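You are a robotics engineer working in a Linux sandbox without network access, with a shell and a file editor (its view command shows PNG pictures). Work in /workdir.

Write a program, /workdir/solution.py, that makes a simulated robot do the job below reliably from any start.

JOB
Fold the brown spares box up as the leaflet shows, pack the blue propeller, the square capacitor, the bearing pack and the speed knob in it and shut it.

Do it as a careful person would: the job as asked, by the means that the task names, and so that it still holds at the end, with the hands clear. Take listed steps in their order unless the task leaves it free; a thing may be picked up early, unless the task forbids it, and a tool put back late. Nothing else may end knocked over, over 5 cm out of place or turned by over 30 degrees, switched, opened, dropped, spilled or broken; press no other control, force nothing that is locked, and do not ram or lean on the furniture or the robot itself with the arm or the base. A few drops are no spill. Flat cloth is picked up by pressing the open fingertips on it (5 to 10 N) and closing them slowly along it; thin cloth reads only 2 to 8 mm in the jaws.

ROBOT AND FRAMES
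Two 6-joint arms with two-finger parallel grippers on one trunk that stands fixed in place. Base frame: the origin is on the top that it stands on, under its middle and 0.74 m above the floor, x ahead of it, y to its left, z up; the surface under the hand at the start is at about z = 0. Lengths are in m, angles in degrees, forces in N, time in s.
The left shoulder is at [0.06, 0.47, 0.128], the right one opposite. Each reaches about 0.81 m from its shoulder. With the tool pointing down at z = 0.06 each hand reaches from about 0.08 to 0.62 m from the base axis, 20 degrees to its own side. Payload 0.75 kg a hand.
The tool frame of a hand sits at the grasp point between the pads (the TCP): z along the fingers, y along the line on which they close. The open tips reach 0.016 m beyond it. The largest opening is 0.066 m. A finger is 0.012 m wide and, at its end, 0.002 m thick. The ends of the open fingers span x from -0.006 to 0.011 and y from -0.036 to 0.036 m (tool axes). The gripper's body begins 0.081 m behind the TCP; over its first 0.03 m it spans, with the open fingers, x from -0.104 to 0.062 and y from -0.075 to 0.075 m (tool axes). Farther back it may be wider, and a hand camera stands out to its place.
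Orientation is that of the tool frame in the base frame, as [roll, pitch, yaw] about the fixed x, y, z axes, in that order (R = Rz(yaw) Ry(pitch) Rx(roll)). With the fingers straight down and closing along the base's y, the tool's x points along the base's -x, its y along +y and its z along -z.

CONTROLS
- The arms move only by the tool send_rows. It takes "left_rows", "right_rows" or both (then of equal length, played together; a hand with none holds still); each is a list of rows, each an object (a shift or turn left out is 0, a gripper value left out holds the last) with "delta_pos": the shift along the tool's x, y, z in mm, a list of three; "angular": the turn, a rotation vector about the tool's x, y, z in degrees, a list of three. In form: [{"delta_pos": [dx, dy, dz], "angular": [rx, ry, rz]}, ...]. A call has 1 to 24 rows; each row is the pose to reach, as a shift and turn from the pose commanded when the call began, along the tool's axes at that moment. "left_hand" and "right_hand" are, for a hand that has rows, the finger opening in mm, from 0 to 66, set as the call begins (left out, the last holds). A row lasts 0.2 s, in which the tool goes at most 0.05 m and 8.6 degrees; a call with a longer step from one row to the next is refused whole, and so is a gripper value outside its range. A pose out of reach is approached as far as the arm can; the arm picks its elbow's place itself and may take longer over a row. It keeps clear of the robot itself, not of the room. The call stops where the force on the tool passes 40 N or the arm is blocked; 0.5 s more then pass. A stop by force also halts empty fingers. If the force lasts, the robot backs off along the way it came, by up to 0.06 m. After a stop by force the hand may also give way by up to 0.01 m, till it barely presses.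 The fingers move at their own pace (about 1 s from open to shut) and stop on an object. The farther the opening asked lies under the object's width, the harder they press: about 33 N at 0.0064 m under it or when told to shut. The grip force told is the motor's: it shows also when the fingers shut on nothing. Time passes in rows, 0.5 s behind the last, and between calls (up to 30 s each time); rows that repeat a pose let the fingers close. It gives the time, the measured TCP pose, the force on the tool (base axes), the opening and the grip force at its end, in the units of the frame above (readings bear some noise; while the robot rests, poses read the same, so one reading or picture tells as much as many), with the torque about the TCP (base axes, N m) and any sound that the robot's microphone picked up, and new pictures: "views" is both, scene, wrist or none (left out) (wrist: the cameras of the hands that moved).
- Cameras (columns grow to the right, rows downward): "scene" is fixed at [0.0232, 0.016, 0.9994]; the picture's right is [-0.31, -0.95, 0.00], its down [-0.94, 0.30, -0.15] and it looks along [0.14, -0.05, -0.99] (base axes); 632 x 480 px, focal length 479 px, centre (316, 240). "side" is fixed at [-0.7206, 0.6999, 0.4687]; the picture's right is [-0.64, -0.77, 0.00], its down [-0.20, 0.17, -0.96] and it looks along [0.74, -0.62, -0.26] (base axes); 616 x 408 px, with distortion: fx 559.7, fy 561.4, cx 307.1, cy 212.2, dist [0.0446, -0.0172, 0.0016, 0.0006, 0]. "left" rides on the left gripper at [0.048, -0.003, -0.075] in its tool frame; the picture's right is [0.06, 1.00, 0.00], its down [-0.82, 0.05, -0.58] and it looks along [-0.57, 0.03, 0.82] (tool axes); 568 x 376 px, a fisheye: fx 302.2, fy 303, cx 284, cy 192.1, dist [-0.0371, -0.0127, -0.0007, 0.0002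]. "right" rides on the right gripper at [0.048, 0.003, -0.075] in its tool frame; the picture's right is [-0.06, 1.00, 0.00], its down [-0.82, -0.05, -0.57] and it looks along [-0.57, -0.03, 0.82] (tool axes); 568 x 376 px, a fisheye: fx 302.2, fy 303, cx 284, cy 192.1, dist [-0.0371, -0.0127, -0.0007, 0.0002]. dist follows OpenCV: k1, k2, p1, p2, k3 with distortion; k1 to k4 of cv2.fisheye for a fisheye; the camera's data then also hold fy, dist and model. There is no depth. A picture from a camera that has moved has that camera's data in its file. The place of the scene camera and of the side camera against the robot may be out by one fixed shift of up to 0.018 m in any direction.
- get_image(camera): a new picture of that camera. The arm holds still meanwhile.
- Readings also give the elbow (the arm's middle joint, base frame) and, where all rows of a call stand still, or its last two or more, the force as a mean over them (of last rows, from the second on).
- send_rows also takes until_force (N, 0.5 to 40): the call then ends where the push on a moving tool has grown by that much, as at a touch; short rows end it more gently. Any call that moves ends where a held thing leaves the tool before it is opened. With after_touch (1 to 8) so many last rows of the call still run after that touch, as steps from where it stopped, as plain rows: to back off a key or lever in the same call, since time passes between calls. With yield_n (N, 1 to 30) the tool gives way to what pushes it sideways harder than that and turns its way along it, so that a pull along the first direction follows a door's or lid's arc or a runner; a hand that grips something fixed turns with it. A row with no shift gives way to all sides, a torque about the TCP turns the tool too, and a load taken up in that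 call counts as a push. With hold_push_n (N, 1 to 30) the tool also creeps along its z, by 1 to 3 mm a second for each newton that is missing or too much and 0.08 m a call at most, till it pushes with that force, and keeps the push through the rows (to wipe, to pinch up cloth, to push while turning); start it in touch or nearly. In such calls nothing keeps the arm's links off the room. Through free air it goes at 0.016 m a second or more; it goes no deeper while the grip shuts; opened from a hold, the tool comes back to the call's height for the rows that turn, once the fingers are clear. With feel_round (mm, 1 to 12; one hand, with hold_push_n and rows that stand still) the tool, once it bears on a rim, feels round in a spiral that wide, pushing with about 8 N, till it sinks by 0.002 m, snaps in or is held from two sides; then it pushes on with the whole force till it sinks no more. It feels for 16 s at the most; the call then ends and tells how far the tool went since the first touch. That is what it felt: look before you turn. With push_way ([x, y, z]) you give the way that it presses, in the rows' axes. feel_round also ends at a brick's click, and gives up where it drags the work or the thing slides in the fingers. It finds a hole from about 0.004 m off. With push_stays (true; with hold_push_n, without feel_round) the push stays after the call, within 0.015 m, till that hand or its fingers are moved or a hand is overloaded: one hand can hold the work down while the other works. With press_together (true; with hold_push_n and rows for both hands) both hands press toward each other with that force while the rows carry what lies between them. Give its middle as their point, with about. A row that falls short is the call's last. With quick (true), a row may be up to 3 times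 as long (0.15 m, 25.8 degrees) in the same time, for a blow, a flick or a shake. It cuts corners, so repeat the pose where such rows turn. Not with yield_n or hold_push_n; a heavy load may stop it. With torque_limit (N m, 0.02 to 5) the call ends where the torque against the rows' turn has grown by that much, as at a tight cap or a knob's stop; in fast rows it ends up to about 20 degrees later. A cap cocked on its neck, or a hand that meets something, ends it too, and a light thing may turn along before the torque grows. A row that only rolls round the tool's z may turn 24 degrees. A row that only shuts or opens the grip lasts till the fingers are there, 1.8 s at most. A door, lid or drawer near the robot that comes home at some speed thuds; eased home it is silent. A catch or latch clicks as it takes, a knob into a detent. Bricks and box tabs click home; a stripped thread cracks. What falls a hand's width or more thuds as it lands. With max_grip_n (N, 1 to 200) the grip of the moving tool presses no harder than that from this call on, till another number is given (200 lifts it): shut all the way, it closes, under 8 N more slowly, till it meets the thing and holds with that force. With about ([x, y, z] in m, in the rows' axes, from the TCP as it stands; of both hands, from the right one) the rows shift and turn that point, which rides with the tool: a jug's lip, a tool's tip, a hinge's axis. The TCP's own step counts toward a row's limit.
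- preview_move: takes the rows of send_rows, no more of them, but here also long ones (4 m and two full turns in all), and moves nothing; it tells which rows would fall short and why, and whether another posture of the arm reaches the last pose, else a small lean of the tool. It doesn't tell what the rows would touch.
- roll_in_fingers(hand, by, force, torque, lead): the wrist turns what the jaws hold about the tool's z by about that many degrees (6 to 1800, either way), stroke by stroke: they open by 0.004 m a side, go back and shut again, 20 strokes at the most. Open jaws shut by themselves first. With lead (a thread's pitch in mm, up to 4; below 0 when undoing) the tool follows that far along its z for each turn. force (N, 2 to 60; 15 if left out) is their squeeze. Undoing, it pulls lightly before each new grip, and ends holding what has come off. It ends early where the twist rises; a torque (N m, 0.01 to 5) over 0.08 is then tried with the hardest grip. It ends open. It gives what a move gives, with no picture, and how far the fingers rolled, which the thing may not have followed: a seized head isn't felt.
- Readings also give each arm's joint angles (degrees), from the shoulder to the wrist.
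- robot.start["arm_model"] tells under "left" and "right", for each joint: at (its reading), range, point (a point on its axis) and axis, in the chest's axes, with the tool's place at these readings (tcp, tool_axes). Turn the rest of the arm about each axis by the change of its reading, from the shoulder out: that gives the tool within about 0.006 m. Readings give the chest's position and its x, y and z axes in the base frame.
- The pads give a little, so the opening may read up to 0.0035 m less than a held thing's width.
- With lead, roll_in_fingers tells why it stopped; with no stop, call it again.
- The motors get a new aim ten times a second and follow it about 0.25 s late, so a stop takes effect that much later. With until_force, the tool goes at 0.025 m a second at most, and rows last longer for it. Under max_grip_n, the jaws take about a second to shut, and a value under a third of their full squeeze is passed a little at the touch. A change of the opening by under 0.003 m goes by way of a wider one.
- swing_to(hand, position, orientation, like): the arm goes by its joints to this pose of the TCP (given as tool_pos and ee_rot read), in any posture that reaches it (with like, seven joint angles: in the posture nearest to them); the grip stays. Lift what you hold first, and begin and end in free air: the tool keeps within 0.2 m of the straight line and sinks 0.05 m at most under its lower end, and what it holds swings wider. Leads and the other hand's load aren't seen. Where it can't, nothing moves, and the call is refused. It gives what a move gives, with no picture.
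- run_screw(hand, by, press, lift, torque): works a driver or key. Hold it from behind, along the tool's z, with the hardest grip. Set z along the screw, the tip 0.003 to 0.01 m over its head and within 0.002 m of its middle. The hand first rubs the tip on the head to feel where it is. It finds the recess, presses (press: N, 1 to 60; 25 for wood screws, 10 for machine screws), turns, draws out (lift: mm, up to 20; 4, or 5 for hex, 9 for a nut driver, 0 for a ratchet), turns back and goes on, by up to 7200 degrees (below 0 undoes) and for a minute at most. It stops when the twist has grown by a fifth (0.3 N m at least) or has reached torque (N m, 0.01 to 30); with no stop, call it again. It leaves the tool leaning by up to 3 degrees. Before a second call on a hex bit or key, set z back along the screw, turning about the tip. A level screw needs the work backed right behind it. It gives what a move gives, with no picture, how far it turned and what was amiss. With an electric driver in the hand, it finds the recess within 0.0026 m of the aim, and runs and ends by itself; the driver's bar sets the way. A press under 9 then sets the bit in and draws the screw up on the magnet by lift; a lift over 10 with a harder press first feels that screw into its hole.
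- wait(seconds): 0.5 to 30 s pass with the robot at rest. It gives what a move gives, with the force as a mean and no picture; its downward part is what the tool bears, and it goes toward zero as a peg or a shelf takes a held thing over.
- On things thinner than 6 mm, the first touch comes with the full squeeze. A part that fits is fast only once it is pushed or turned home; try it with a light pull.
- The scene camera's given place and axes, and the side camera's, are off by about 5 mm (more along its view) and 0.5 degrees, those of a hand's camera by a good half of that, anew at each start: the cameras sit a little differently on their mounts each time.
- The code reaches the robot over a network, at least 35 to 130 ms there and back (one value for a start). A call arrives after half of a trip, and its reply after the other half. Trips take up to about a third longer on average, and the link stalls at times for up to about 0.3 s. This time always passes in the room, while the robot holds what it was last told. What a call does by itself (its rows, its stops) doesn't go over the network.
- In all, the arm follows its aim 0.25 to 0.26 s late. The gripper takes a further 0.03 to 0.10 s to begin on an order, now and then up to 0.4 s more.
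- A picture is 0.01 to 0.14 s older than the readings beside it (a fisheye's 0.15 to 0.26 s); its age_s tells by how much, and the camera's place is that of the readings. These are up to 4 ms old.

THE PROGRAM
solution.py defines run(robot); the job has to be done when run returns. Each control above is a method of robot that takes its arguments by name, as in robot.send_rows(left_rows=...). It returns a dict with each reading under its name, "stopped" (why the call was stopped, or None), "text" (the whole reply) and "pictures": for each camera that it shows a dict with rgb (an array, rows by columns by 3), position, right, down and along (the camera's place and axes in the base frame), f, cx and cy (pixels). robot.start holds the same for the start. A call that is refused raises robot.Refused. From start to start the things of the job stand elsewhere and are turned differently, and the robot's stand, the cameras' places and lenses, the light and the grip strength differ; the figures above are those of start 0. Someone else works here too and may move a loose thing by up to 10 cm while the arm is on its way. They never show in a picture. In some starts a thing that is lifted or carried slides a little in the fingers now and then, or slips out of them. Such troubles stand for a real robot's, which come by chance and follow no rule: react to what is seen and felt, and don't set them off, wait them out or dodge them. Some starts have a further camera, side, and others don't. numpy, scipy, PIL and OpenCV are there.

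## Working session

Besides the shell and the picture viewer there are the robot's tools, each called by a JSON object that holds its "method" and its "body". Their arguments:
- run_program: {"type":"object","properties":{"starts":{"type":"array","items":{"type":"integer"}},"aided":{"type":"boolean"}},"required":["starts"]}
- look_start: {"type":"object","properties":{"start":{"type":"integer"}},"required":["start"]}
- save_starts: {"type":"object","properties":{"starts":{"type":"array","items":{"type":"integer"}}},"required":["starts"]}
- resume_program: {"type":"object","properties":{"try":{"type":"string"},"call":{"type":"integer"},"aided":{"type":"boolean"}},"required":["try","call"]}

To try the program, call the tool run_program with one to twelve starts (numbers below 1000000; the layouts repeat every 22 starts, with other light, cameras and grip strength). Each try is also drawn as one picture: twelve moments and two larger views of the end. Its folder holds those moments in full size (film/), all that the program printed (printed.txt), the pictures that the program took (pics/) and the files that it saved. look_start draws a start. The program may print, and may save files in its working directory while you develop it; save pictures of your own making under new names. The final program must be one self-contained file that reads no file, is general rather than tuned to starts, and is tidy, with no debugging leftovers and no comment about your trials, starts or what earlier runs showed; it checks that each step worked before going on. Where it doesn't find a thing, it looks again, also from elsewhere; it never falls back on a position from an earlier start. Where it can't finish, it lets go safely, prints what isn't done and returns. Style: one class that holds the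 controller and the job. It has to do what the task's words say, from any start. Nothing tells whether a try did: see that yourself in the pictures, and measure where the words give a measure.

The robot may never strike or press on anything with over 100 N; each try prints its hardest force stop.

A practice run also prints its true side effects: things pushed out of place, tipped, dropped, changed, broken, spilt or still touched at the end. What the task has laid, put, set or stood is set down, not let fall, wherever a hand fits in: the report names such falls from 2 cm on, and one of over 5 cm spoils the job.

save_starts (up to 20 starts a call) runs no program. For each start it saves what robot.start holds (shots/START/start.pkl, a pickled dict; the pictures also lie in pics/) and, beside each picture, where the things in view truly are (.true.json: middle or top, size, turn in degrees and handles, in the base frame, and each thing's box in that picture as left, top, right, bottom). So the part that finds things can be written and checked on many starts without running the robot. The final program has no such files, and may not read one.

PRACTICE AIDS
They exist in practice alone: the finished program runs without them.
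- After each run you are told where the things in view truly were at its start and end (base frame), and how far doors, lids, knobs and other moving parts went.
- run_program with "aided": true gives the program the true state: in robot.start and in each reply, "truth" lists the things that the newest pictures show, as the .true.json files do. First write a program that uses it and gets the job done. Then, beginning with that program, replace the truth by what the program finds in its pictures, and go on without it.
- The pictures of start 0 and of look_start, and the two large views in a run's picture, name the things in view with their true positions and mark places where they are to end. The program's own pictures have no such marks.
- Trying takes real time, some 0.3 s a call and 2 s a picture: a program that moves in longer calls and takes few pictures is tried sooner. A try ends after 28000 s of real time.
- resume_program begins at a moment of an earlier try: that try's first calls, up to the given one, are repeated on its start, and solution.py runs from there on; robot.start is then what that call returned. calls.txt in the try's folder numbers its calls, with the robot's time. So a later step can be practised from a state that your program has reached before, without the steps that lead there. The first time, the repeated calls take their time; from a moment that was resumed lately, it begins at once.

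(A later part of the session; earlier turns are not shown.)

{"method": "run_program", "body": {"starts": [161], "aided": true}}

```text
start 161: the program ran to its end; ended at 95 s after 588 calls; force stops 0; side effects: none; picture: runs/099_start161/film.png
truly, at the start (base frame, m): brown spares box middle [0.056, -0.184, 0.002], turned -174.0 degrees; blue propeller middle [0.238, 0.221, 0.01], turned -103.0 degrees; brown spares box inside top [0.056, -0.185, 0.003], turned -174.0 degrees; square capacitor middle [0.035, 0.174, 0.009], turned -134.0 degrees; bearing pack middle [0.184, 0.355, 0.009], turned -24.0 degrees; speed knob middle [0.127, 0.255, 0.009], turned 18.0 degrees; brown spares box left lid wing middle [0.176, -0.377, 0.002], turned to 0.0 degrees (shut 90.0, open 0.0); brown spares box left back ear middle [0.176, -0.275, 0.002], turned to 0.0 degrees (shut 90.0, open 0.0); leaflet middle [0.442, -0.115, 0.133], turned -97.0 degrees; brown spares box lid middle [0.076, -0.384, 0.002], turned to 0.0 degrees (shut 90.0, open 0.0); marker pen middle [0.48, 0.35, 0.009], turned -78.0 degrees; brown spares box left side middle [0.166, -0.173, 0.002], turned to 0.0 degrees (shut 90.0, open 0.0); brown spares box back wall middle [0.066, -0.286, 0.002], turned to -0.0 degrees (shut 90.0, open 0.0); desk calendar middle [0.56, 0.21, 0.065], turned -98.0 degrees
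truly, at the end (base frame, m): brown spares box middle [0.056, -0.184, 0.002], turned -174.0 degrees; blue propeller middle [0.238, 0.221, 0.01], turned -103.0 degrees; brown spares box inside top [0.056, -0.185, 0.003], turned -174.0 degrees; square capacitor middle [0.035, 0.174, 0.009], turned -134.0 degrees; bearing pack middle [0.184, 0.355, 0.009], turned -24.0 degrees; speed knob middle [0.127, 0.255, 0.009], turned 18.0 degrees; brown spares box left lid wing middle [0.176, -0.377, 0.002], turned to 0.0 degrees (shut 90.0, open 0.0); brown spares box left back ear middle [0.176, -0.275, 0.002], turned to 0.0 degrees (shut 90.0, open 0.0); brown spares box lid middle [0.076, -0.384, 0.002], turned to 0.0 degrees (shut 90.0, open 0.0); brown spares box back wall middle [0.066, -0.286, 0.002], turned to -0.0 degrees (shut 90.0, open 0.0); brown spares box left side middle [0.166, -0.173, 0.002], turned to 0.0 degrees (shut 90.0, open 0.0); brown spares box right lid wing middle [-0.024, -0.397, 0.002], turned to 0.0 degrees (shut 90.0, open 0.0); leaflet middle [0.442, -0.115, 0.133], turned -97.0 degrees; brown spares box right back ear middle [-0.044, -0.297, 0.002], turned to 0.0 degrees (shut 90.0, open 0.0); brown spares box inner wall middle [0.04, -0.027, 0.002], turned to 0.0 degrees (shut 90.0, open 0.0); brown spares box left front ear middle [0.155, -0.068, 0.002], turned to -0.0 degrees (shut 90.0, open 0.0)
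truly, parts that move: brown spares box left lid wing turns from 90 (shut) to 0 (open) degrees: 0 at the start, 0 to 0 on the way, 0 at the end; brown spares box left back ear turns from 90 (shut) to 0 (open) degrees: 0 at the start, 0 to 0 on the way, 0 at the end; brown spares box lid turns from 90 (shut) to 0 (open) degrees: 0 at the start, 0 to 0 on the way, 0 at the end; brown spares box left side turns from 90 (shut) to 0 (open) degrees: 0 at the start, 0 to 0 on the way, 0 at the end; brown spares box back wall turns from 90 (shut) to 0 (open) degrees: -0 at the start, -0 to -0 on the way, -0 at the end; brown spares box right lid wing turns from 90 (shut) to 0 (open) degrees: 0 at the start, 0 to 0 on the way, 0 at the end; brown spares box right back ear turns from 90 (shut) to 0 (open) degrees: 0 at the start, 0 to 0 on the way, 0 at the end; brown spares box left front ear turns from 90 (shut) to 0 (open) degrees: -0 at the start, -0 to -0 on the way, -0 at the end
```

```bash
cd /workdir && tools/o; cp dev/main.py solution.py
```

```text
== 099_start161
[  60. -470.   80.] [  60. -470.  128.] [[-175. -104.    2. -175. -105. -175.]
 [ 175.   70.  178.  175.  126.  175.]]
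r 129 a 58 [ 128.4 -360.6    8. ]
    ['stopped', 'text', 'left hand would fall short', 'truth', 'pictures'] left hand would fall short: row 3, 4, 5 (row 3: the arm would meet the robot's body; short by 0.005 m and 9.0 degrees; no clear posture reaches the last pose from here)
    ['stopped', 'text', 'left hand would fall short', 'truth', 'pictures'] left hand would fall short: row 3, 4, 5 (row 3: the arm would meet the robot's body; short by 0.005 m and 17.0 degrees; no clear posture reaches the last pose from here; it does with the tool turned by [9.0, 12.0, 0.0] degrees about the base axes)
   0  x x x . x x x x x x x x x x x x x x
    ['stopped', 'text', 'every row is in reach', 'truth', 'pictures'] every row is in reach
  20  x x x . x x x x x x x O O O x x x x
  35  x x . . . x x x x X X O O O O X x x
    ['stopped', 'text', 'left hand would fall short', 'truth', 'pictures'] left hand would fall short: row 4, 5 (row 4: the arm would meet the robot's body; short by 0.015 m and 35.0 degrees; another posture of the arm reaches the last pose)
 -20  x x x . x x x x x x x x x x x x x x
 -35  X x . . x x X x x x x . . . x x x x
 -50  x x . . . x x X x x x . . . x x x x
r 125 a 90 [  60. -345.    8.]
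   0  x x x x x x x x x x x x x x x x x x
  20  x x x x x x x x x x x x x O O x x x
  35  x x x x . . x x x x x X O O O X X x
 -20  x x x x . . x x x x x x x x x x x x
 -35  x x X x . . x X x x x x x . . x x x
 -50  x x x x . . x x x x x x x . . x x x
r 125 a 20 [ 177.5 -427.2    8. ]
   0  x . x x x x x x x x x x x x x x x x
  20  x . x x x x x x x O X X x x x x x x
  35  . . . x x x x X X O O X X X x x x x
 -20  x . x x x x x x x x x x x x x x x x
 -35  . . . x X x x x x . . . x x x x X x
 -50  . . . x x x x x x . . . x x x x x x
r 150 a 60 [ 135.  -340.1    8. ]
   0  x x x . x x x x x x x o o o x x x x
  20  x x x . x x x x x X O O O O O O x x
  35  x x . . . x x x X X O O O O O O X x
 -20  x O o . x O o x x x x x x x x x x x
 -35  X o o . x o O X x x x x . x x x x X
 -50  x o . . . o o X x x x . . . x x x X
r 175 a 45 [ 183.7 -346.3    8. ]
   0  x o . x x x x o x o o o o o o x o x
  20  x x x x x x x o O O O O O O O O o x
  35  x x . x x x x O O O O O O O O O o x
 -20  O o . x X O O o x x x x x x x x o O
 -35  O o . . x O O o x x x x x x x x O O
 -50  o o . . x O O O x x . . . x x x O O
r 150 a 110 [   8.7 -329.     8. ]
   0  x x x x x x x x x x x x x x o o x x
  20  x x x x x x x x x x x x O O O O O O
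  35  X x x x x . . x x x x X O O O O O O
 -20  x x x X O . . O X x x x x x x x x x
 -35  x x X O o . . o X X x x x x . . x x
 -50  x X X o o . . o o X X x . x . . x x
12:45:14
```

```bash
cd /workdir && cat > tools/stops <<'E'
#!/usr/bin/env python3
# tools/stops RUN : shows the calls before each let_go pair (retry) in an unaided run
import sys,re,glob
L=[l.split() for l in open(glob.glob(f'/workdir/runs/{sys.argv[1]}')[0]+'/calls.txt')];T=[float(l[1]) for l in L];D=[b-a for a,b in zip([0]+T,T)]
s=''.join({'send_rows':'a' if 1.25<d<1.85 else 'r','swing_to':'s','get_image':'g','wait':'w','preview_move':'p'}[l[3]] for l,d in zip(L,D))
for m in re.finditer('aa[ar]?saa[ar]?s',s):
    i=m.start();print(i,f't={T[i]}:',' '.join(f'{D[k]:.1f}{L[k][3][:2]}' for k in range(i-16,i)))
E
chmod +x tools/stops; tools/stops 098_start158; tools/stops 098_start162; tools/m "0,1"
```

```text
262 t=402.3: 1.1se 0.0ge 0.1ge 1.1se 1.6se 2.1se 1.2se 2.1se 1.2se 4.5wa 1.2se 4.5wa 1.2se 4.5wa 1.2se 1.0se
756 t=1235.2: 0.1ge 0.0ge 1.2se 0.8sw 1.1se 0.0ge 0.1ge 3.8se 0.7sw 0.1ge 1.9se 0.7sw 0.1ge 1.2se 1.5se 0.9se
954 t=1511.5: 1.1se 3.8se 0.8sw 1.1se 0.1ge 0.0ge 4.1se 0.7sw 1.1se 0.1ge 0.1ge 1.3se 3.8se 0.7sw 3.7se 0.7sw
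161 t=236.6: 3.2se 0.7sw 0.1ge 4.0se 0.7sw 1.2se 0.0ge 0.1ge 3.8se 0.8sw 2.5se 0.8sw 1.6se 0.9se 1.2se 1.4se
297 t=460.0: 1.9se 1.2se 1.7se 0.8sw 1.0se 1.2se 0.0ge 0.1ge 1.1se 1.6se 2.2se 1.2se 2.1se 1.2se 4.6wa 1.4se
377 t=581.0: 1.8se 0.8sw 0.9se 1.2se 0.0ge 0.1ge 1.2se 1.6se 2.2se 1.2se 2.1se 1.2se 4.5wa 1.2se 4.6wa 1.3se
1002 t=1602.0: 1.2se 3.8se 0.7sw 1.2se 0.1ge 0.0ge 4.0se 0.7sw 1.2se 0.1ge 0.0ge 3.8se 0.8sw 1.2se 3.6se 0.7sw
```

{"method": "run_program", "body": {"starts": [160], "aided": true}}

```text
start 160: the program ran to its end; ended at 119 s after 76 calls; force stops 0; side effects: none; picture: runs/100_start160/film.png
truly, at the start (base frame, m): brown spares box middle [0.12, -0.143, 0.002], turned 178.0 degrees; blue propeller middle [0.268, 0.164, 0.01], turned 17.0 degrees; brown spares box inside top [0.12, -0.144, 0.003], turned 178.0 degrees; square capacitor middle [0.14, 0.197, 0.009], turned 102.0 degrees; bearing pack middle [0.087, 0.248, 0.009], turned 87.0 degrees; speed knob middle [0.025, 0.279, 0.009], turned -96.0 degrees; brown spares box left lid wing middle [0.212, -0.351, 0.002], turned to 0.0 degrees (shut 90.0, open 0.0); marker pen middle [0.48, 0.4, 0.009], turned -78.0 degrees; leaflet middle [0.428, -0.161, 0.133], turned -104.0 degrees; desk calendar middle [0.56, 0.26, 0.065], turned -98.0 degrees; brown spares box left back ear middle [0.226, -0.25, 0.002], turned to 0.0 degrees (shut 90.0, open 0.0); brown spares box lid flap middle [0.108, -0.437, 0.002], turned to 0.0 degrees (shut 90.0, open 0.0); brown spares box lid middle [0.112, -0.344, 0.002], turned to 0.0 degrees (shut 90.0, open 0.0); brown spares box back wall middle [0.116, -0.246, 0.002], turned to -0.0 degrees (shut 90.0, open 0.0);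 brown spares box left side middle [0.231, -0.147, 0.002], turned to 0.0 degrees (shut 90.0, open 0.0)
truly, at the end (base frame, m): brown spares box middle [0.12, -0.143, 0.002], turned 178.0 degrees; blue propeller middle [0.268, 0.164, 0.01], turned 17.0 degrees; brown spares box inside top [0.12, -0.144, 0.003], turned 178.0 degrees; square capacitor middle [0.14, 0.197, 0.009], turned 102.0 degrees; bearing pack middle [0.087, 0.248, 0.009], turned 87.0 degrees; speed knob middle [0.025, 0.279, 0.009], turned -96.0 degrees; brown spares box left lid wing middle [0.212, -0.351, 0.002], turned to 0.0 degrees (shut 90.0, open 0.0); brown spares box lid flap middle [0.108, -0.437, 0.002], turned to 0.0 degrees (shut 90.0, open 0.0); brown spares box lid middle [0.112, -0.344, 0.002], turned to 0.0 degrees (shut 90.0, open 0.0); brown spares box left back ear middle [0.226, -0.25, 0.002], turned to 0.0 degrees (shut 90.0, open 0.0); brown spares box back wall middle [0.116, -0.246, 0.002], turned to -0.0 degrees (shut 90.0, open 0.0); leaflet middle [0.428, -0.161, 0.133], turned -104.0 degrees; brown spares box right lid wing middle [0.011, -0.342, 0.002], turned to 0.0 degrees (shut 90.0, open 0.0); brown spares box left side middle [0.231, -0.147, 0.002], turned to 0.0 degrees (shut 90.0, open 0.0); marker pen middle [0.48, 0.4, 0.009], turned -78.0 degrees; brown spares box right back ear middle [0.006, -0.241, 0.002], turned to 0.0 degrees (shut 90.0, open 0.0)
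truly, parts that move: brown spares box left lid wing turns from 90 (shut) to 0 (open) degrees: 0 at the start, 0 to 0 on the way, 0 at the end; brown spares box left back ear turns from 90 (shut) to 0 (open) degrees: 0 at the start, 0 to 0 on the way, 0 at the end; brown spares box lid flap turns from 90 (shut) to 0 (open) degrees: 0 at the start, 0 to 0 on the way, 0 at the end; brown spares box lid turns from 90 (shut) to 0 (open) degrees: 0 at the start, 0 to 0 on the way, 0 at the end; brown spares box back wall turns from 90 (shut) to 0 (open) degrees: -0 at the start, -0 to -0 on the way, -0 at the end; brown spares box left side turns from 90 (shut) to 0 (open) degrees: 0 at the start, 0 to 0 on the way, 0 at the end; brown spares box right lid wing turns from 90 (shut) to 0 (open) degrees: 0 at the start, 0 to 0 on the way, 0 at the end; brown spares box inner wall turns from 90 (shut) to 0 (open) degrees: 0 at the start, 0 to 0 on the way, 0 at the end
```

```bash
cd /workdir && tools/o | cut -c1-220; cp dev/main.py solution.py; cat tools/items.py
```

```text
== 100_start160
29 anchor left [-2.9 -1.  -1.5] 0.8s get_bearings:681/calibrate:659/stand_by:443/travel:418
43 calib [120.9 143.5   2.7] err [0.7 1.  0.3]  [97 93 95 96 96 96 92 91 94 96] 
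    [ 0.2 -0.  -0.4  1.7 -1.9 -2.9] [-0.9  0.2  0.3  0.9  0.3  0.3] [-2.   1.7 -0.5] [0.6 1.1 2.7]
== 0 find the flat box @43 t=67 real=52
76 search prop 150/11 [ 0.5  3.5 -3. ] capa 87/11 None pack 168/11 None knob 166/11 None
FAIL @ 76   line 857, in clear_bench;  File "/workdir/dev/spy.py", line 68, in search;  line 730, in search;main.Trouble: the square capacitor is not in sight [clear_bench:857/search:730];
12:47:23
# offline evaluation of spot(): python3 tools/items.py runs...
import sys;sys.path.insert(0,'/workdir/tools')
from off import *
N=[n for n in SPARES if os.environ.get('I','') in n];res={n:[] for n in N}
for r in [d for a in sys.argv[1:] for d in sorted(glob.glob(f'/workdir/runs/{a}*'))]:
    o=Off(os.path.basename(r));P=[p for p in o.pics if any(w in p['where'] for w in('search','locate','pick'))];P=P[:36]+[p for p in P[36:] if 'search' not in p['where']][:14]
    for p in P:
        v=o.view(p);o.place=p['place'];o.fold=p['fold'];C=o.camera(v);T=C@inv(v['seat']);d=T[:3,:3]@unit([-.4,0,1]);c=C[:3,3]-d*C[2,3]/d[2]
        for n,(sc,pl) in o.spot(v,N,c,220 if 'search' in p['where'] else 170).items():
            ts=[q['truth'][n] for q in o.pics if n in q['truth']]
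            if not ts: 
                from lay import things
                ts=[dict(things(int(r.split('start')[1])%22)[n],n=0)]
            t=min(ts,key=lambda t:abs(t['n']-p['n']));x=at(o.mirror,np.array(t['centre'])*1000)
            def crop(x):
                g=np.dstack(np.meshgrid(x[0]+np.arange(-40,40.),x[1]-o.mirror[1,1]*np.arange(-40,40.),[11.]));im=cv2.remap(v['rgb'],np.float32(o.pixels(v,g)),None,1)[...,::-1].copy();cv2.putText(im,'%d'%(sc*100),(0,10),0,.4,(0,0,255));return im
            vis=np.isfinite(o.from_above(v,v['light'],x+np.array([[[0,0,0],[20,0,0],[-20,0,0],[0,20,0],[0,-20,0.]]]))).all() and abs(x-c)[:2].max()<150
            res[n].append((np.linalg.norm(pl[:2]-x[:2])<18,sc,vis,crop(pl),crop(x),np.linalg.norm(pl[:2]-x[:2]),'search' in p['where']))
    del o
rows=[]
for n,R in res.items():
    tr=sorted([x for x in R if x[0] and x[2]],key=lambda x:x[1]);fa=sorted([x for x in R if not x[0]],key=lambda x:-x[1]);mi=[x for x in fa if x[2]]
    print(n,'true',len(tr),[int(100*x[1]) for x in tr[:8]],'med',int(100*tr[len(tr)//2][1]),'false',[int(100*x[1]) for x in fa[:8]],'missed',len(mi),'err close',np.percentile([x[5] for x in tr if not x[6]],[50,90,100]))
    L=[x[3] for x in tr[:6]]+[x[3] for x in fa[:5]]+[x[4] for x in mi[:4]];rows.append(np.hstack(L+[L[0]*0]*(15-len(L))))
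cv2.imwrite('/workdir/view/a.png',np.vstack(rows))
```

```bash
cd /workdir && wc -l dev/main.py && sed -n 1,420p dev/main.py
```

```text
1396 dev/main.py
"""Folds the spares box, packs the four spares in it and shuts it.

Lengths are in mm, angles in degrees, forces in N.  The bench frame is the robot's base frame,
mirrored in y if need be so that the front of the box faces -y.  The arm on that side is the front
hand, the other one the back hand.  The box frame lies under the middle of the box's floor, with y
toward the lid; FAR and NEAR are its +x and -x sides.

A crease that is held for some seconds keeps about 0.6 of its angle, so panels are folded well past
the angle at which they are to stay.
"""
import contextlib
import itertools
import re

import cv2
import numpy as np
from scipy.ndimage import map_coordinates
from scipy.spatial.transform import Rotation

X, Y, Z = np.eye(3)
NO_FORCE = np.zeros(3)
HANDS = ("left", "right")
FAR, NEAR = 1, -1
BACK, FRONT = 1, -1

# The arms' soft joints: lag from friction (degrees), sag (degrees per N m), stiffness (N m per radian).
JOINTS = [0, 1, 3, 4, 5, 6]
LAG = np.array([0.33, 0.17, 0.45, 0.155, 0.125, 0.30])
LAG_PER_LOAD = np.array([0, 0.07, 0, 0, 0, 0])
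SAG_PER_LOAD = np.array([0, 0.142, 0.14, 0, 0.4, 0])
STIFFNESS = np.array([64., 230, 200, 100, 140, 10])

# Tool frame: the point between the fingertips, and points that bound the rest of the gripper.
TIP = np.array([3.3, 0, 16.6])
HULL = np.array([(x, y, z) for z in (-81, -140) for x, reach in ((-104, 22), (-65, 22), (-28, 72), (30, 72), (62, 15))
                 for y in np.linspace(-reach, reach, 5)])


def both_halves(half):
    return half + [(-x, y) for x, y in reversed(half)]


def blank_panels():
    """The flat blank: for each panel its parent, a point on its crease, the crease's axis and its outline."""
    panels = {
        "floor": (None, (0, 0), X, both_halves([(86.5, -79.2), (86.5, 79.1)])),
        "front": ("floor", (0, -79.2), -X, both_halves([(88, -127.1), (88, -79.2)])),
        "rim": ("front", (0, -127.1), -X, both_halves([(84.9, -133.8), (84.9, -127.1)])),
        "inner": ("rim", (0, -133.8), -X, both_halves([(28, -179.3), (31, -181.6), (64, -181.6), (67, -179.3),
                                                       (80.7, -179.3), (83.5, -133.8)])),
        "back": ("floor", (0, 79.1), X, both_halves([(88, 79.1), (88, 127.1)])),
        "lid": ("back", (0, 127.1), X, both_halves([(81.7, 127.1), (81.7, 275)])),
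        "flap": ("lid", (0, 275), X, both_halves([(77, 275), (65, 315)]))}
    for d in (FAR, NEAR):
        side = [(86.5, -75.7), (134.7, -75.7), (134.7, 75.7), (86.5, 75.7)]
        wing = [(81.7, 134), (96, 141), (110, 158), (121.5, 178), (121.5, 255), (81.7, 267)]
        panels["side", d] = ("floor", (d * 86.5, 0), -d * Y, np.multiply(side, (d, 1)))
        panels["wing", d] = ("lid", (d * 81.7, 0), -d * Y, np.multiply(wing, (d, 1)))
        for e, end in ((FRONT, 134.8), (BACK, 131.5)):
            ear = [(90, 75.7), (132.5, 75.7), (132.5, end - 19.7), (121.5, end), (90, end)]
            panels["ear", d, e] = (("side", d), (0, e * 75.7), e * X, np.multiply(ear, (d, e)))
    return panels


def unit(v):
    v = np.asarray(v, float)
    return v / (np.linalg.norm(v, axis=-1, keepdims=True) + 1e-12)


def rot(axis, degrees):
    x, y, z = axis
    k = np.array([[0, -z, y], [z, 0, -x], [-y, x, 0]])
    a = np.radians(degrees)
    return np.eye(3) + np.sin(a) * k + (1 - np.cos(a)) * k @ k


def pose(p=(0, 0, 0), r=np.eye(3)):
    m = np.eye(4)
    m[:3, :3], m[:3, 3] = r, p
    return m


def lying(x, y, yaw):
    return pose([x, y, 0], rot(Z, yaw))


def inv(m):
    return pose(-m[:3, :3].T @ m[:3, 3], m[:3, :3].T)


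def at(m, points):
    return np.asarray(points) @ m[:3, :3].T + m[:3, 3]


def hinge(point, axis, degrees):
    r = rot(axis, degrees)
    return pose(point - r @ point, r)


def arc(point, axis, start, end, m):
    """The poses through which m passes as it turns about a hinge."""
    angles = np.linspace(start, end, int(np.ceil(abs(end - start) / 6)) + 1)[1:]
    return [hinge(point, axis, a) @ m for a in angles]


def twist(x):
    return pose(x[:3], Rotation.from_rotvec(x[3:6], degrees=True).as_matrix())


def turn_of(m):
    return Rotation.from_matrix(m[:3, :3]).as_rotvec(degrees=True)


def squared(columns):
    u, _, v = np.linalg.svd(np.array(columns).T)
    return u @ v


def blend(a, b, t):
    r = a[:3, :3] @ Rotation.from_rotvec(t * turn_of(inv(a) @ b), degrees=True).as_matrix()
    return pose((1 - t) * a[:3, 3] + t * b[:3, 3], r)


def hand(p, yaw=90, lean=0, finger=0, tilt=0):
    """The tool pose that puts a fingertip at p.

    At yaw 0 the jaws close along y; lean lays the wrist toward -y and tilt toward +x; finger is the
    tip's distance from the middle of the jaws.
    """
    r = rot(Y, tilt) @ rot(X, lean) @ rot(Z, yaw) @ np.diag([-1., 1, -1])
    return pose(p - r @ (TIP + finger * Y), r)


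def drawn_back(m, distance):
    return m @ pose(-distance * Z)


def along_outline(outline, step=5):
    """Points along a closed outline and its direction at each; the direction is zero at the corners."""
    points, ways = [], []
    for a, b in zip(np.array(outline), np.roll(outline, -1, 0)):
        for t in np.linspace(0, 1, max(1, int(np.linalg.norm(b - a) / step)), endpoint=False):
            points.append([*(a + t * (b - a)), 0])
            ways.append([*unit(b - a) * (t > 0), 0])
    return np.array(points), np.array(ways)


def spun(part, times):
    return np.vstack([np.array(part) @ rot(Z, 360 * k / times)[:2, :2].T for k in range(times)])


def fill(image, outline, value=1):
    return cv2.fillPoly(image, [np.int32(np.round(16 * outline[:, :2]))], value, shift=4)


PANELS = blank_panels()
EDGES = {name: along_outline(panel[3]) for name, panel in PANELS.items()}
WORK_PLACE = np.array([185., -40, 4])
LID_PLACES = {NEAR: np.array([188., -28, 1]), FAR: np.array([172., -28, 14])}
FINGER_ROOM = both_halves([(70, -215), (145, -160), (145, 0)])

# Each spare: its outline, the turn after which it looks the same, the ways across it in which the jaws can
# close (direction, width), its place in the box (x, y, yaw), the yaw at which the hand has room there, and the
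# scores from which a match in a picture is likely and beyond doubt.
BLADE = [(12, -6), (21, -10), (31, -18), (41, -23), (48, -19), (53, -6), (53, 6), (48, 19), (41, 23), (31, 18),
         (21, 10), (12, 6), (6.5, 11.3)]
SPARES = {
    "blue propeller": dict(outline=spun(BLADE, 3), radius=54, period=120, across=[(a, 26) for a in (30, 90, 150)],
                           goal=(-31, 4, 0), hand=30, likely=0.85, sure=1.25),
    "square capacitor": dict(outline=spun([(19, -15), (19, 15)], 2), radius=24, period=180, across=[(90, 30), (0, 38)],
                             goal=(53, -22, 0), hand=0, likely=1.05, sure=1.3),
    "bearing pack": dict(outline=spun([(22.5, -17), (22.5, 17)], 2), radius=28, period=180, across=[(90, 34), (0, 45)],
                         goal=(50, 27, 0), hand=0, likely=0.85, sure=1.3),
    "speed knob": dict(outline=spun([(17, 0)], 24), radius=17, period=5, across=[(a, 34) for a in range(0, 180, 30)],
                       goal=(1, -43, 0), hand=90, likely=1.05, sure=1.5)}
GRASP_HEIGHT = 8
SETTING_TIME = 8
ABOVE_LID = hand([0, 230, 270], 0, -20)

# The part of the bench that is searched, as a grid of points.
CELL = 1.5
BENCH = np.dstack(np.meshgrid(np.arange(-180, 540, CELL), np.arange(-660, 660, CELL), [0.]))


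def distance_to(point):
    return np.linalg.norm(BENCH[..., :2] - point[:2], axis=2)


class Trouble(Exception):
    """A step did not go as planned."""


class BoxPacker:
    def __init__(self, robot):
        self.robot = robot
        self.reply = robot.start
        self.build_arms(1)
        self.offset = {h: np.zeros(6) for h in HANDS}
        self.mount = {name: np.zeros(6) for name in (*HANDS, "scene")}
        self.grey = {name: self.grey_of(robot.start["pictures"][name]["rgb"]) for name in self.mount}
        self.aim, self.sent, self.lag, self.push = {}, {}, {}, {}
        for h in HANDS:
            self.take_over(h)
        self.place = WORK_PLACE.copy()
        self.fold = {name: np.zeros(1) for name in PANELS}
        self.spares = {}
        self.bare = np.zeros(BENCH.shape[:2], bool)
        self.bench_end = self.card_edges(WORK_PLACE)[0][..., 0].max()
        self.album = []
        self.clicked = False

    # ------------------------------------------------------------------ the arms' model

    def build_arms(self, sign):
        """Sets up the bench frame, with y multiplied by sign, and both arms' kinematics in it."""
        start = self.robot.start
        self.mirror = np.diag([1., sign, 1, 1])
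        self.back, self.front = HANDS[::sign]
        chest = self.mirror @ pose(1000 * np.array(start["chest position"]), squared(start["chest axes"]))
        self.arm = {}
        for h in HANDS:
            m = start["arm_model"][h]
            self.arm[h] = dict(at=np.array(m["at"])[JOINTS], range=np.array(m["range"])[JOINTS],
                               point=at(chest, 1000 * np.array(m["point"])[JOINTS]),
                               axis=sign * unit(np.array(m["axis"])[JOINTS]) @ chest[:3, :3].T,
                               tool=chest @ pose(1000 * np.array(m["tcp"]), squared(m["tool_axes"])) @ self.mirror)

    def mirrored(self, m):
        return self.mirror @ m @ self.mirror

    def chain(self, h, q):
        """The tool's pose, and a point on each joint's axis and its direction."""
        arm, m, points, ways = self.arm[h], np.eye(4), [], []
        for point, axis, angle in zip(arm["point"], arm["axis"], q - arm["at"]):
            points.append(at(m, point))
            ways.append(m[:3, :3] @ axis)
            m = m @ hinge(point, axis, angle)
        return m @ arm["tool"], np.array(points), np.array(ways)

    def solve(self, h, goal, q):
        q = np.array(q, float)
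        for _ in range(50):
            m, points, ways = self.chain(h, q)
            miss = np.r_[(goal[:3, 3] - m[:3, 3]) / 1000, np.radians(turn_of(goal @ inv(m)))]
            if abs(miss).max() < 2e-5:
                break
            jac = np.vstack([np.cross(ways, m[:3, 3] - points).T / 1000, ways.T])
            step = np.degrees(np.linalg.solve(jac.T @ jac + 1e-6 * np.eye(6), jac.T @ miss))
            q += step * min(1, 15 / abs(step).max())
        return q

    def posture(self, h, goal, near):
        """The joint readings, close to those given, at which the tool truly is at goal; None if there are none."""
        q = self.solve(h, goal, near + self.offset[h])
        reached = np.linalg.norm(self.chain(h, q)[0][:3, 3] - goal[:3, 3]) < 0.5
        q -= self.offset[h]
        low, high = self.arm[h]["range"].T
        return q if reached and (q > low + 1.5).all() and (q < high - 1.5).all() else None

    def natural_posture(self, h, goal):
        out = at(goal, -200 * Z) - self.arm[h]["point"][1]
        bearing = np.degrees(np.arctan2(out[1], out[0])) * self.arm[h]["axis"][0][2]
        roll = turn_of(inv(self.chain(h, np.array([bearing, 10, 80, 0, 90, 0]))[0]) @ goal)[2]
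        return self.posture(h, goal, np.array([bearing, 10, 80, 0, 90, roll * self.arm[h]["axis"][0][2]]))

    def is_handy(self, h, goal):
        """Whether the arm reaches goal with room to its own shoulder and to the mast."""
        body = np.vstack([at(goal, HULL), at(goal, TIP)])
        if (not 215 < np.linalg.norm(at(goal, -200 * Z) - self.arm[h]["point"][1]) < 585
                or np.hypot(body[:, 0], body[:, 1]).min() < 50):
            return False
        q = self.natural_posture(h, goal)
        return q is not None and abs(q[5]) < 165 and 15 < q[4] < 121

    def read_pose(self, h):
        r = Rotation.from_euler("xyz", self.reply[h + "_ee_rot"], degrees=True).as_matrix()
        return self.mirrored(pose(1000 * np.array(self.reply[h + "_tool_pos"]), r))

    def read_joints(self, h):
        return self.solve(h, self.read_pose(h), np.array(self.reply[h + "_joint angles"])[JOINTS])

    def opening(self, h):
        return 1000 * self.reply[h + "_width"]

    def tool(self, h):
        """Where the tool is."""
        return self.chain(h, self.read_joints(h) + self.offset[h])[0]

    def goal(self, h):
        """Where the tool is meant to be."""
        return self.chain(h, self.aim[h] + self.offset[h])[0]

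    def command(self, h, q, lag=0, push=NO_FORCE):
        """The base-frame pose to command so that the soft joints come to rest at q, pushing with a force."""
        m, points, ways = self.chain(h, q)
        masses = (((points[1] + points[2]) / 2, 0.8, 1), ((points[2] + points[4]) / 2, 0.75, 2),
                  (at(m, [-10, 0, -125]), 0.9, 5))
        load = -0.00981 * sum(kg * np.cross(ways, p - points)[:, 2] * (np.arange(6) <= last) for p, kg, last in masses)
        press = np.degrees(np.cross(ways, at(m, TIP) - points) @ (push + Z) / 1000 / STIFFNESS)
        return self.mirrored(self.chain(h, q + lag * (LAG + LAG_PER_LOAD * abs(load)) - SAG_PER_LOAD * load + press)[0])

    # ------------------------------------------------------------------ moving

    def call(self, control, **arguments):
        try:
            self.reply = getattr(self.robot, control)(**arguments)
        except self.robot.Refused as refusal:
            raise Trouble(f"a move was refused ({refusal})") from refusal
        self.clicked |= "click" in self.reply["text"]

    def take_over(self, h):
        """Goes on from where the arm has stopped."""
        self.aim[h], self.lag[h], self.push[h] = self.read_joints(h), np.zeros(6), NO_FORCE
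        self.sent[h] = self.command(h, self.aim[h])

    def anchor(self, h):
        """Rows are relative, and stops and grips shift the pose that they start from; this makes it a known one."""
        with contextlib.suppress(Trouble):
            self.call("swing_to", hand=h, position=(self.sent[h][:3, 3] / 1000).tolist(),
                      orientation=Rotation.from_matrix(self.sent[h][:3, :3]).as_euler("xyz", degrees=True).tolist(),
                      like=np.insert(self.aim[h], 2, 0).tolist())

    def plan_rows(self, h, poses, push):
        q, lag, sent, rows = self.aim[h], self.lag[h], self.sent[h], []
        for i, m in enumerate(poses):
            new = self.posture(h, m, q)
            if new is None:
                raise Trouble(f"the {h} hand cannot reach its pose")
            q, lag = new, np.clip(lag + (new - q) / 0.1, -1, 1)
            force = self.push[h] + (push - self.push[h]) * min(1, (i + 1) / 3)
            wanted = self.command(h, q, lag, force)
            sent = blend(sent, wanted, 8.4 / max(8.4, np.linalg.norm(turn_of(inv(sent) @ wanted))))
            rows.append((sent, q, lag, force))
        return rows

    def move(self, paths, speed=150, spin=35, grip=None, push=None, hold=0, carrying=None):
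        """Takes hands along paths of bench-frame poses.

        grip and push give openings and lasting forces by hand; carrying names a thing that must stay in the fingers.
        """
        grip, push = grip or {}, push or {}
        paths = {h: [self.goal(h), *np.reshape(paths.get(h, self.goal(h)), (-1, 4, 4))] for h in {*paths, *grip, *push}}
        poses = {h: [] for h in paths}
        for legs in zip(*(zip(path, path[1:]) for path in paths.values())):
            seconds = max(max(np.linalg.norm(a[:3, 3] - b[:3, 3]) / speed, np.linalg.norm(turn_of(inv(a) @ b)) / spin)
                          for a, b in legs)
            count = max(1, int(np.ceil(seconds / 0.2 - 0.05)))
            for h, (a, b) in zip(paths, legs):
                poses[h] += [blend(a, b, (k + 1) / count) for k in range(count)]
        rows = {h: self.plan_rows(h, p + p[-1:] * max(hold, 3 - len(p) if push else 0), push.get(h, self.push[h]))
                for h, p in poses.items()}
        self.play(rows, grip, carrying)

    def play(self, rows, grip, carrying):
        while any(rows.values()):
            arguments = {h + "_hand": float(np.clip(width, 0, 66)) for h, width in grip.items()}
            for h in rows:
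                steps = [inv(self.sent[h]) @ row[0] for row in rows[h][:24]]
                arguments[h + "_rows"] = [{"delta_pos": s[:3, 3].tolist(), "angular": turn_of(s).tolist()} for s in steps]
            self.call("send_rows", **arguments)
            for h in rows:
                self.sent[h], self.aim[h], self.lag[h], self.push[h] = rows[h][:24][-1]
            stop = self.reply["stopped"] or ""
            slipped = "left the tool" in stop
            if slipped and not carrying:
                rows = self.rows_left(rows, int(re.search(r"row (\d+)", stop + " row 24")[1]))
            elif stop or "out of reach" in self.reply["text"]:
                for h in HANDS:
                    self.take_over(h)
                raise Trouble(f"the {carrying} has slipped out" if slipped else stop or "a pose was out of reach")
            else:
                rows, grip = {h: rows[h][24:] for h in rows}, {}

    def rows_left(self, rows, done):
        """The rows that remain after a stop, led into from where the stop has left both hands."""
        count, left = max(map(len, rows.values())), {}
        for h in HANDS:
            rest = rows.get(h, [(self.sent[h], self.aim[h], self.lag[h], self.push[h])] * count)[min(done, count - 1):]
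            self.take_over(h)
            left[h] = [(blend(self.sent[h], rest[0][0], t), *rest[0][1:]) for t in (0.25, 0.5, 0.75)] + rest
        return left

    @property
    def box(self):
        return lying(*self.place)

    def go(self, h, path=None, grip=None, push=None, **options):
        """Moves one hand; the path and the force are in the box frame."""
        self.move({h: self.goal(h) if path is None else self.box @ path}, grip=None if grip is None else {h: grip},
                  push=None if push is None else {h: self.box[:3, :3] @ push}, **options)

    def here(self, h):
        return inv(self.box) @ self.goal(h)

    def tip(self, h):
        return at(inv(self.box) @ self.tool(h), TIP)

    def pause(self, seconds):
        self.call("wait", seconds=seconds)

    def rise(self, h, height=70):
        """Eases off any push, then goes straight up."""
        m = self.here(h)
        way, easing = max(0, height - at(m, TIP)[2]), 4 * self.push[h].any()
        if way > 1 or easing:
            self.go(h, [m] * easing + [pose(way * Z) @ m], push=NO_FORCE)

    def travel(self, h, goal, **options):
        """Goes to a bench-frame pose round the arm's own shoulder, with the fingertips changing height evenly."""
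        q = self.natural_posture(h, goal)
        if q is None:
            raise Trouble(f"the {h} hand cannot reach its pose")
        postures = np.linspace(self.aim[h], q, 2 + int(abs(q - self.aim[h]).max() / 20))
        path = np.array([self.chain(h, q + self.offset[h])[0] for q in postures])
        heights = np.array([at(m, TIP)[2] for m in path])
        path[:, 2, 3] += np.linspace(heights[0], heights[-1], len(path)) - heights
        self.move({h: path[1:]}, **options)
        self.anchor(h)

    def let_go(self, h):
```

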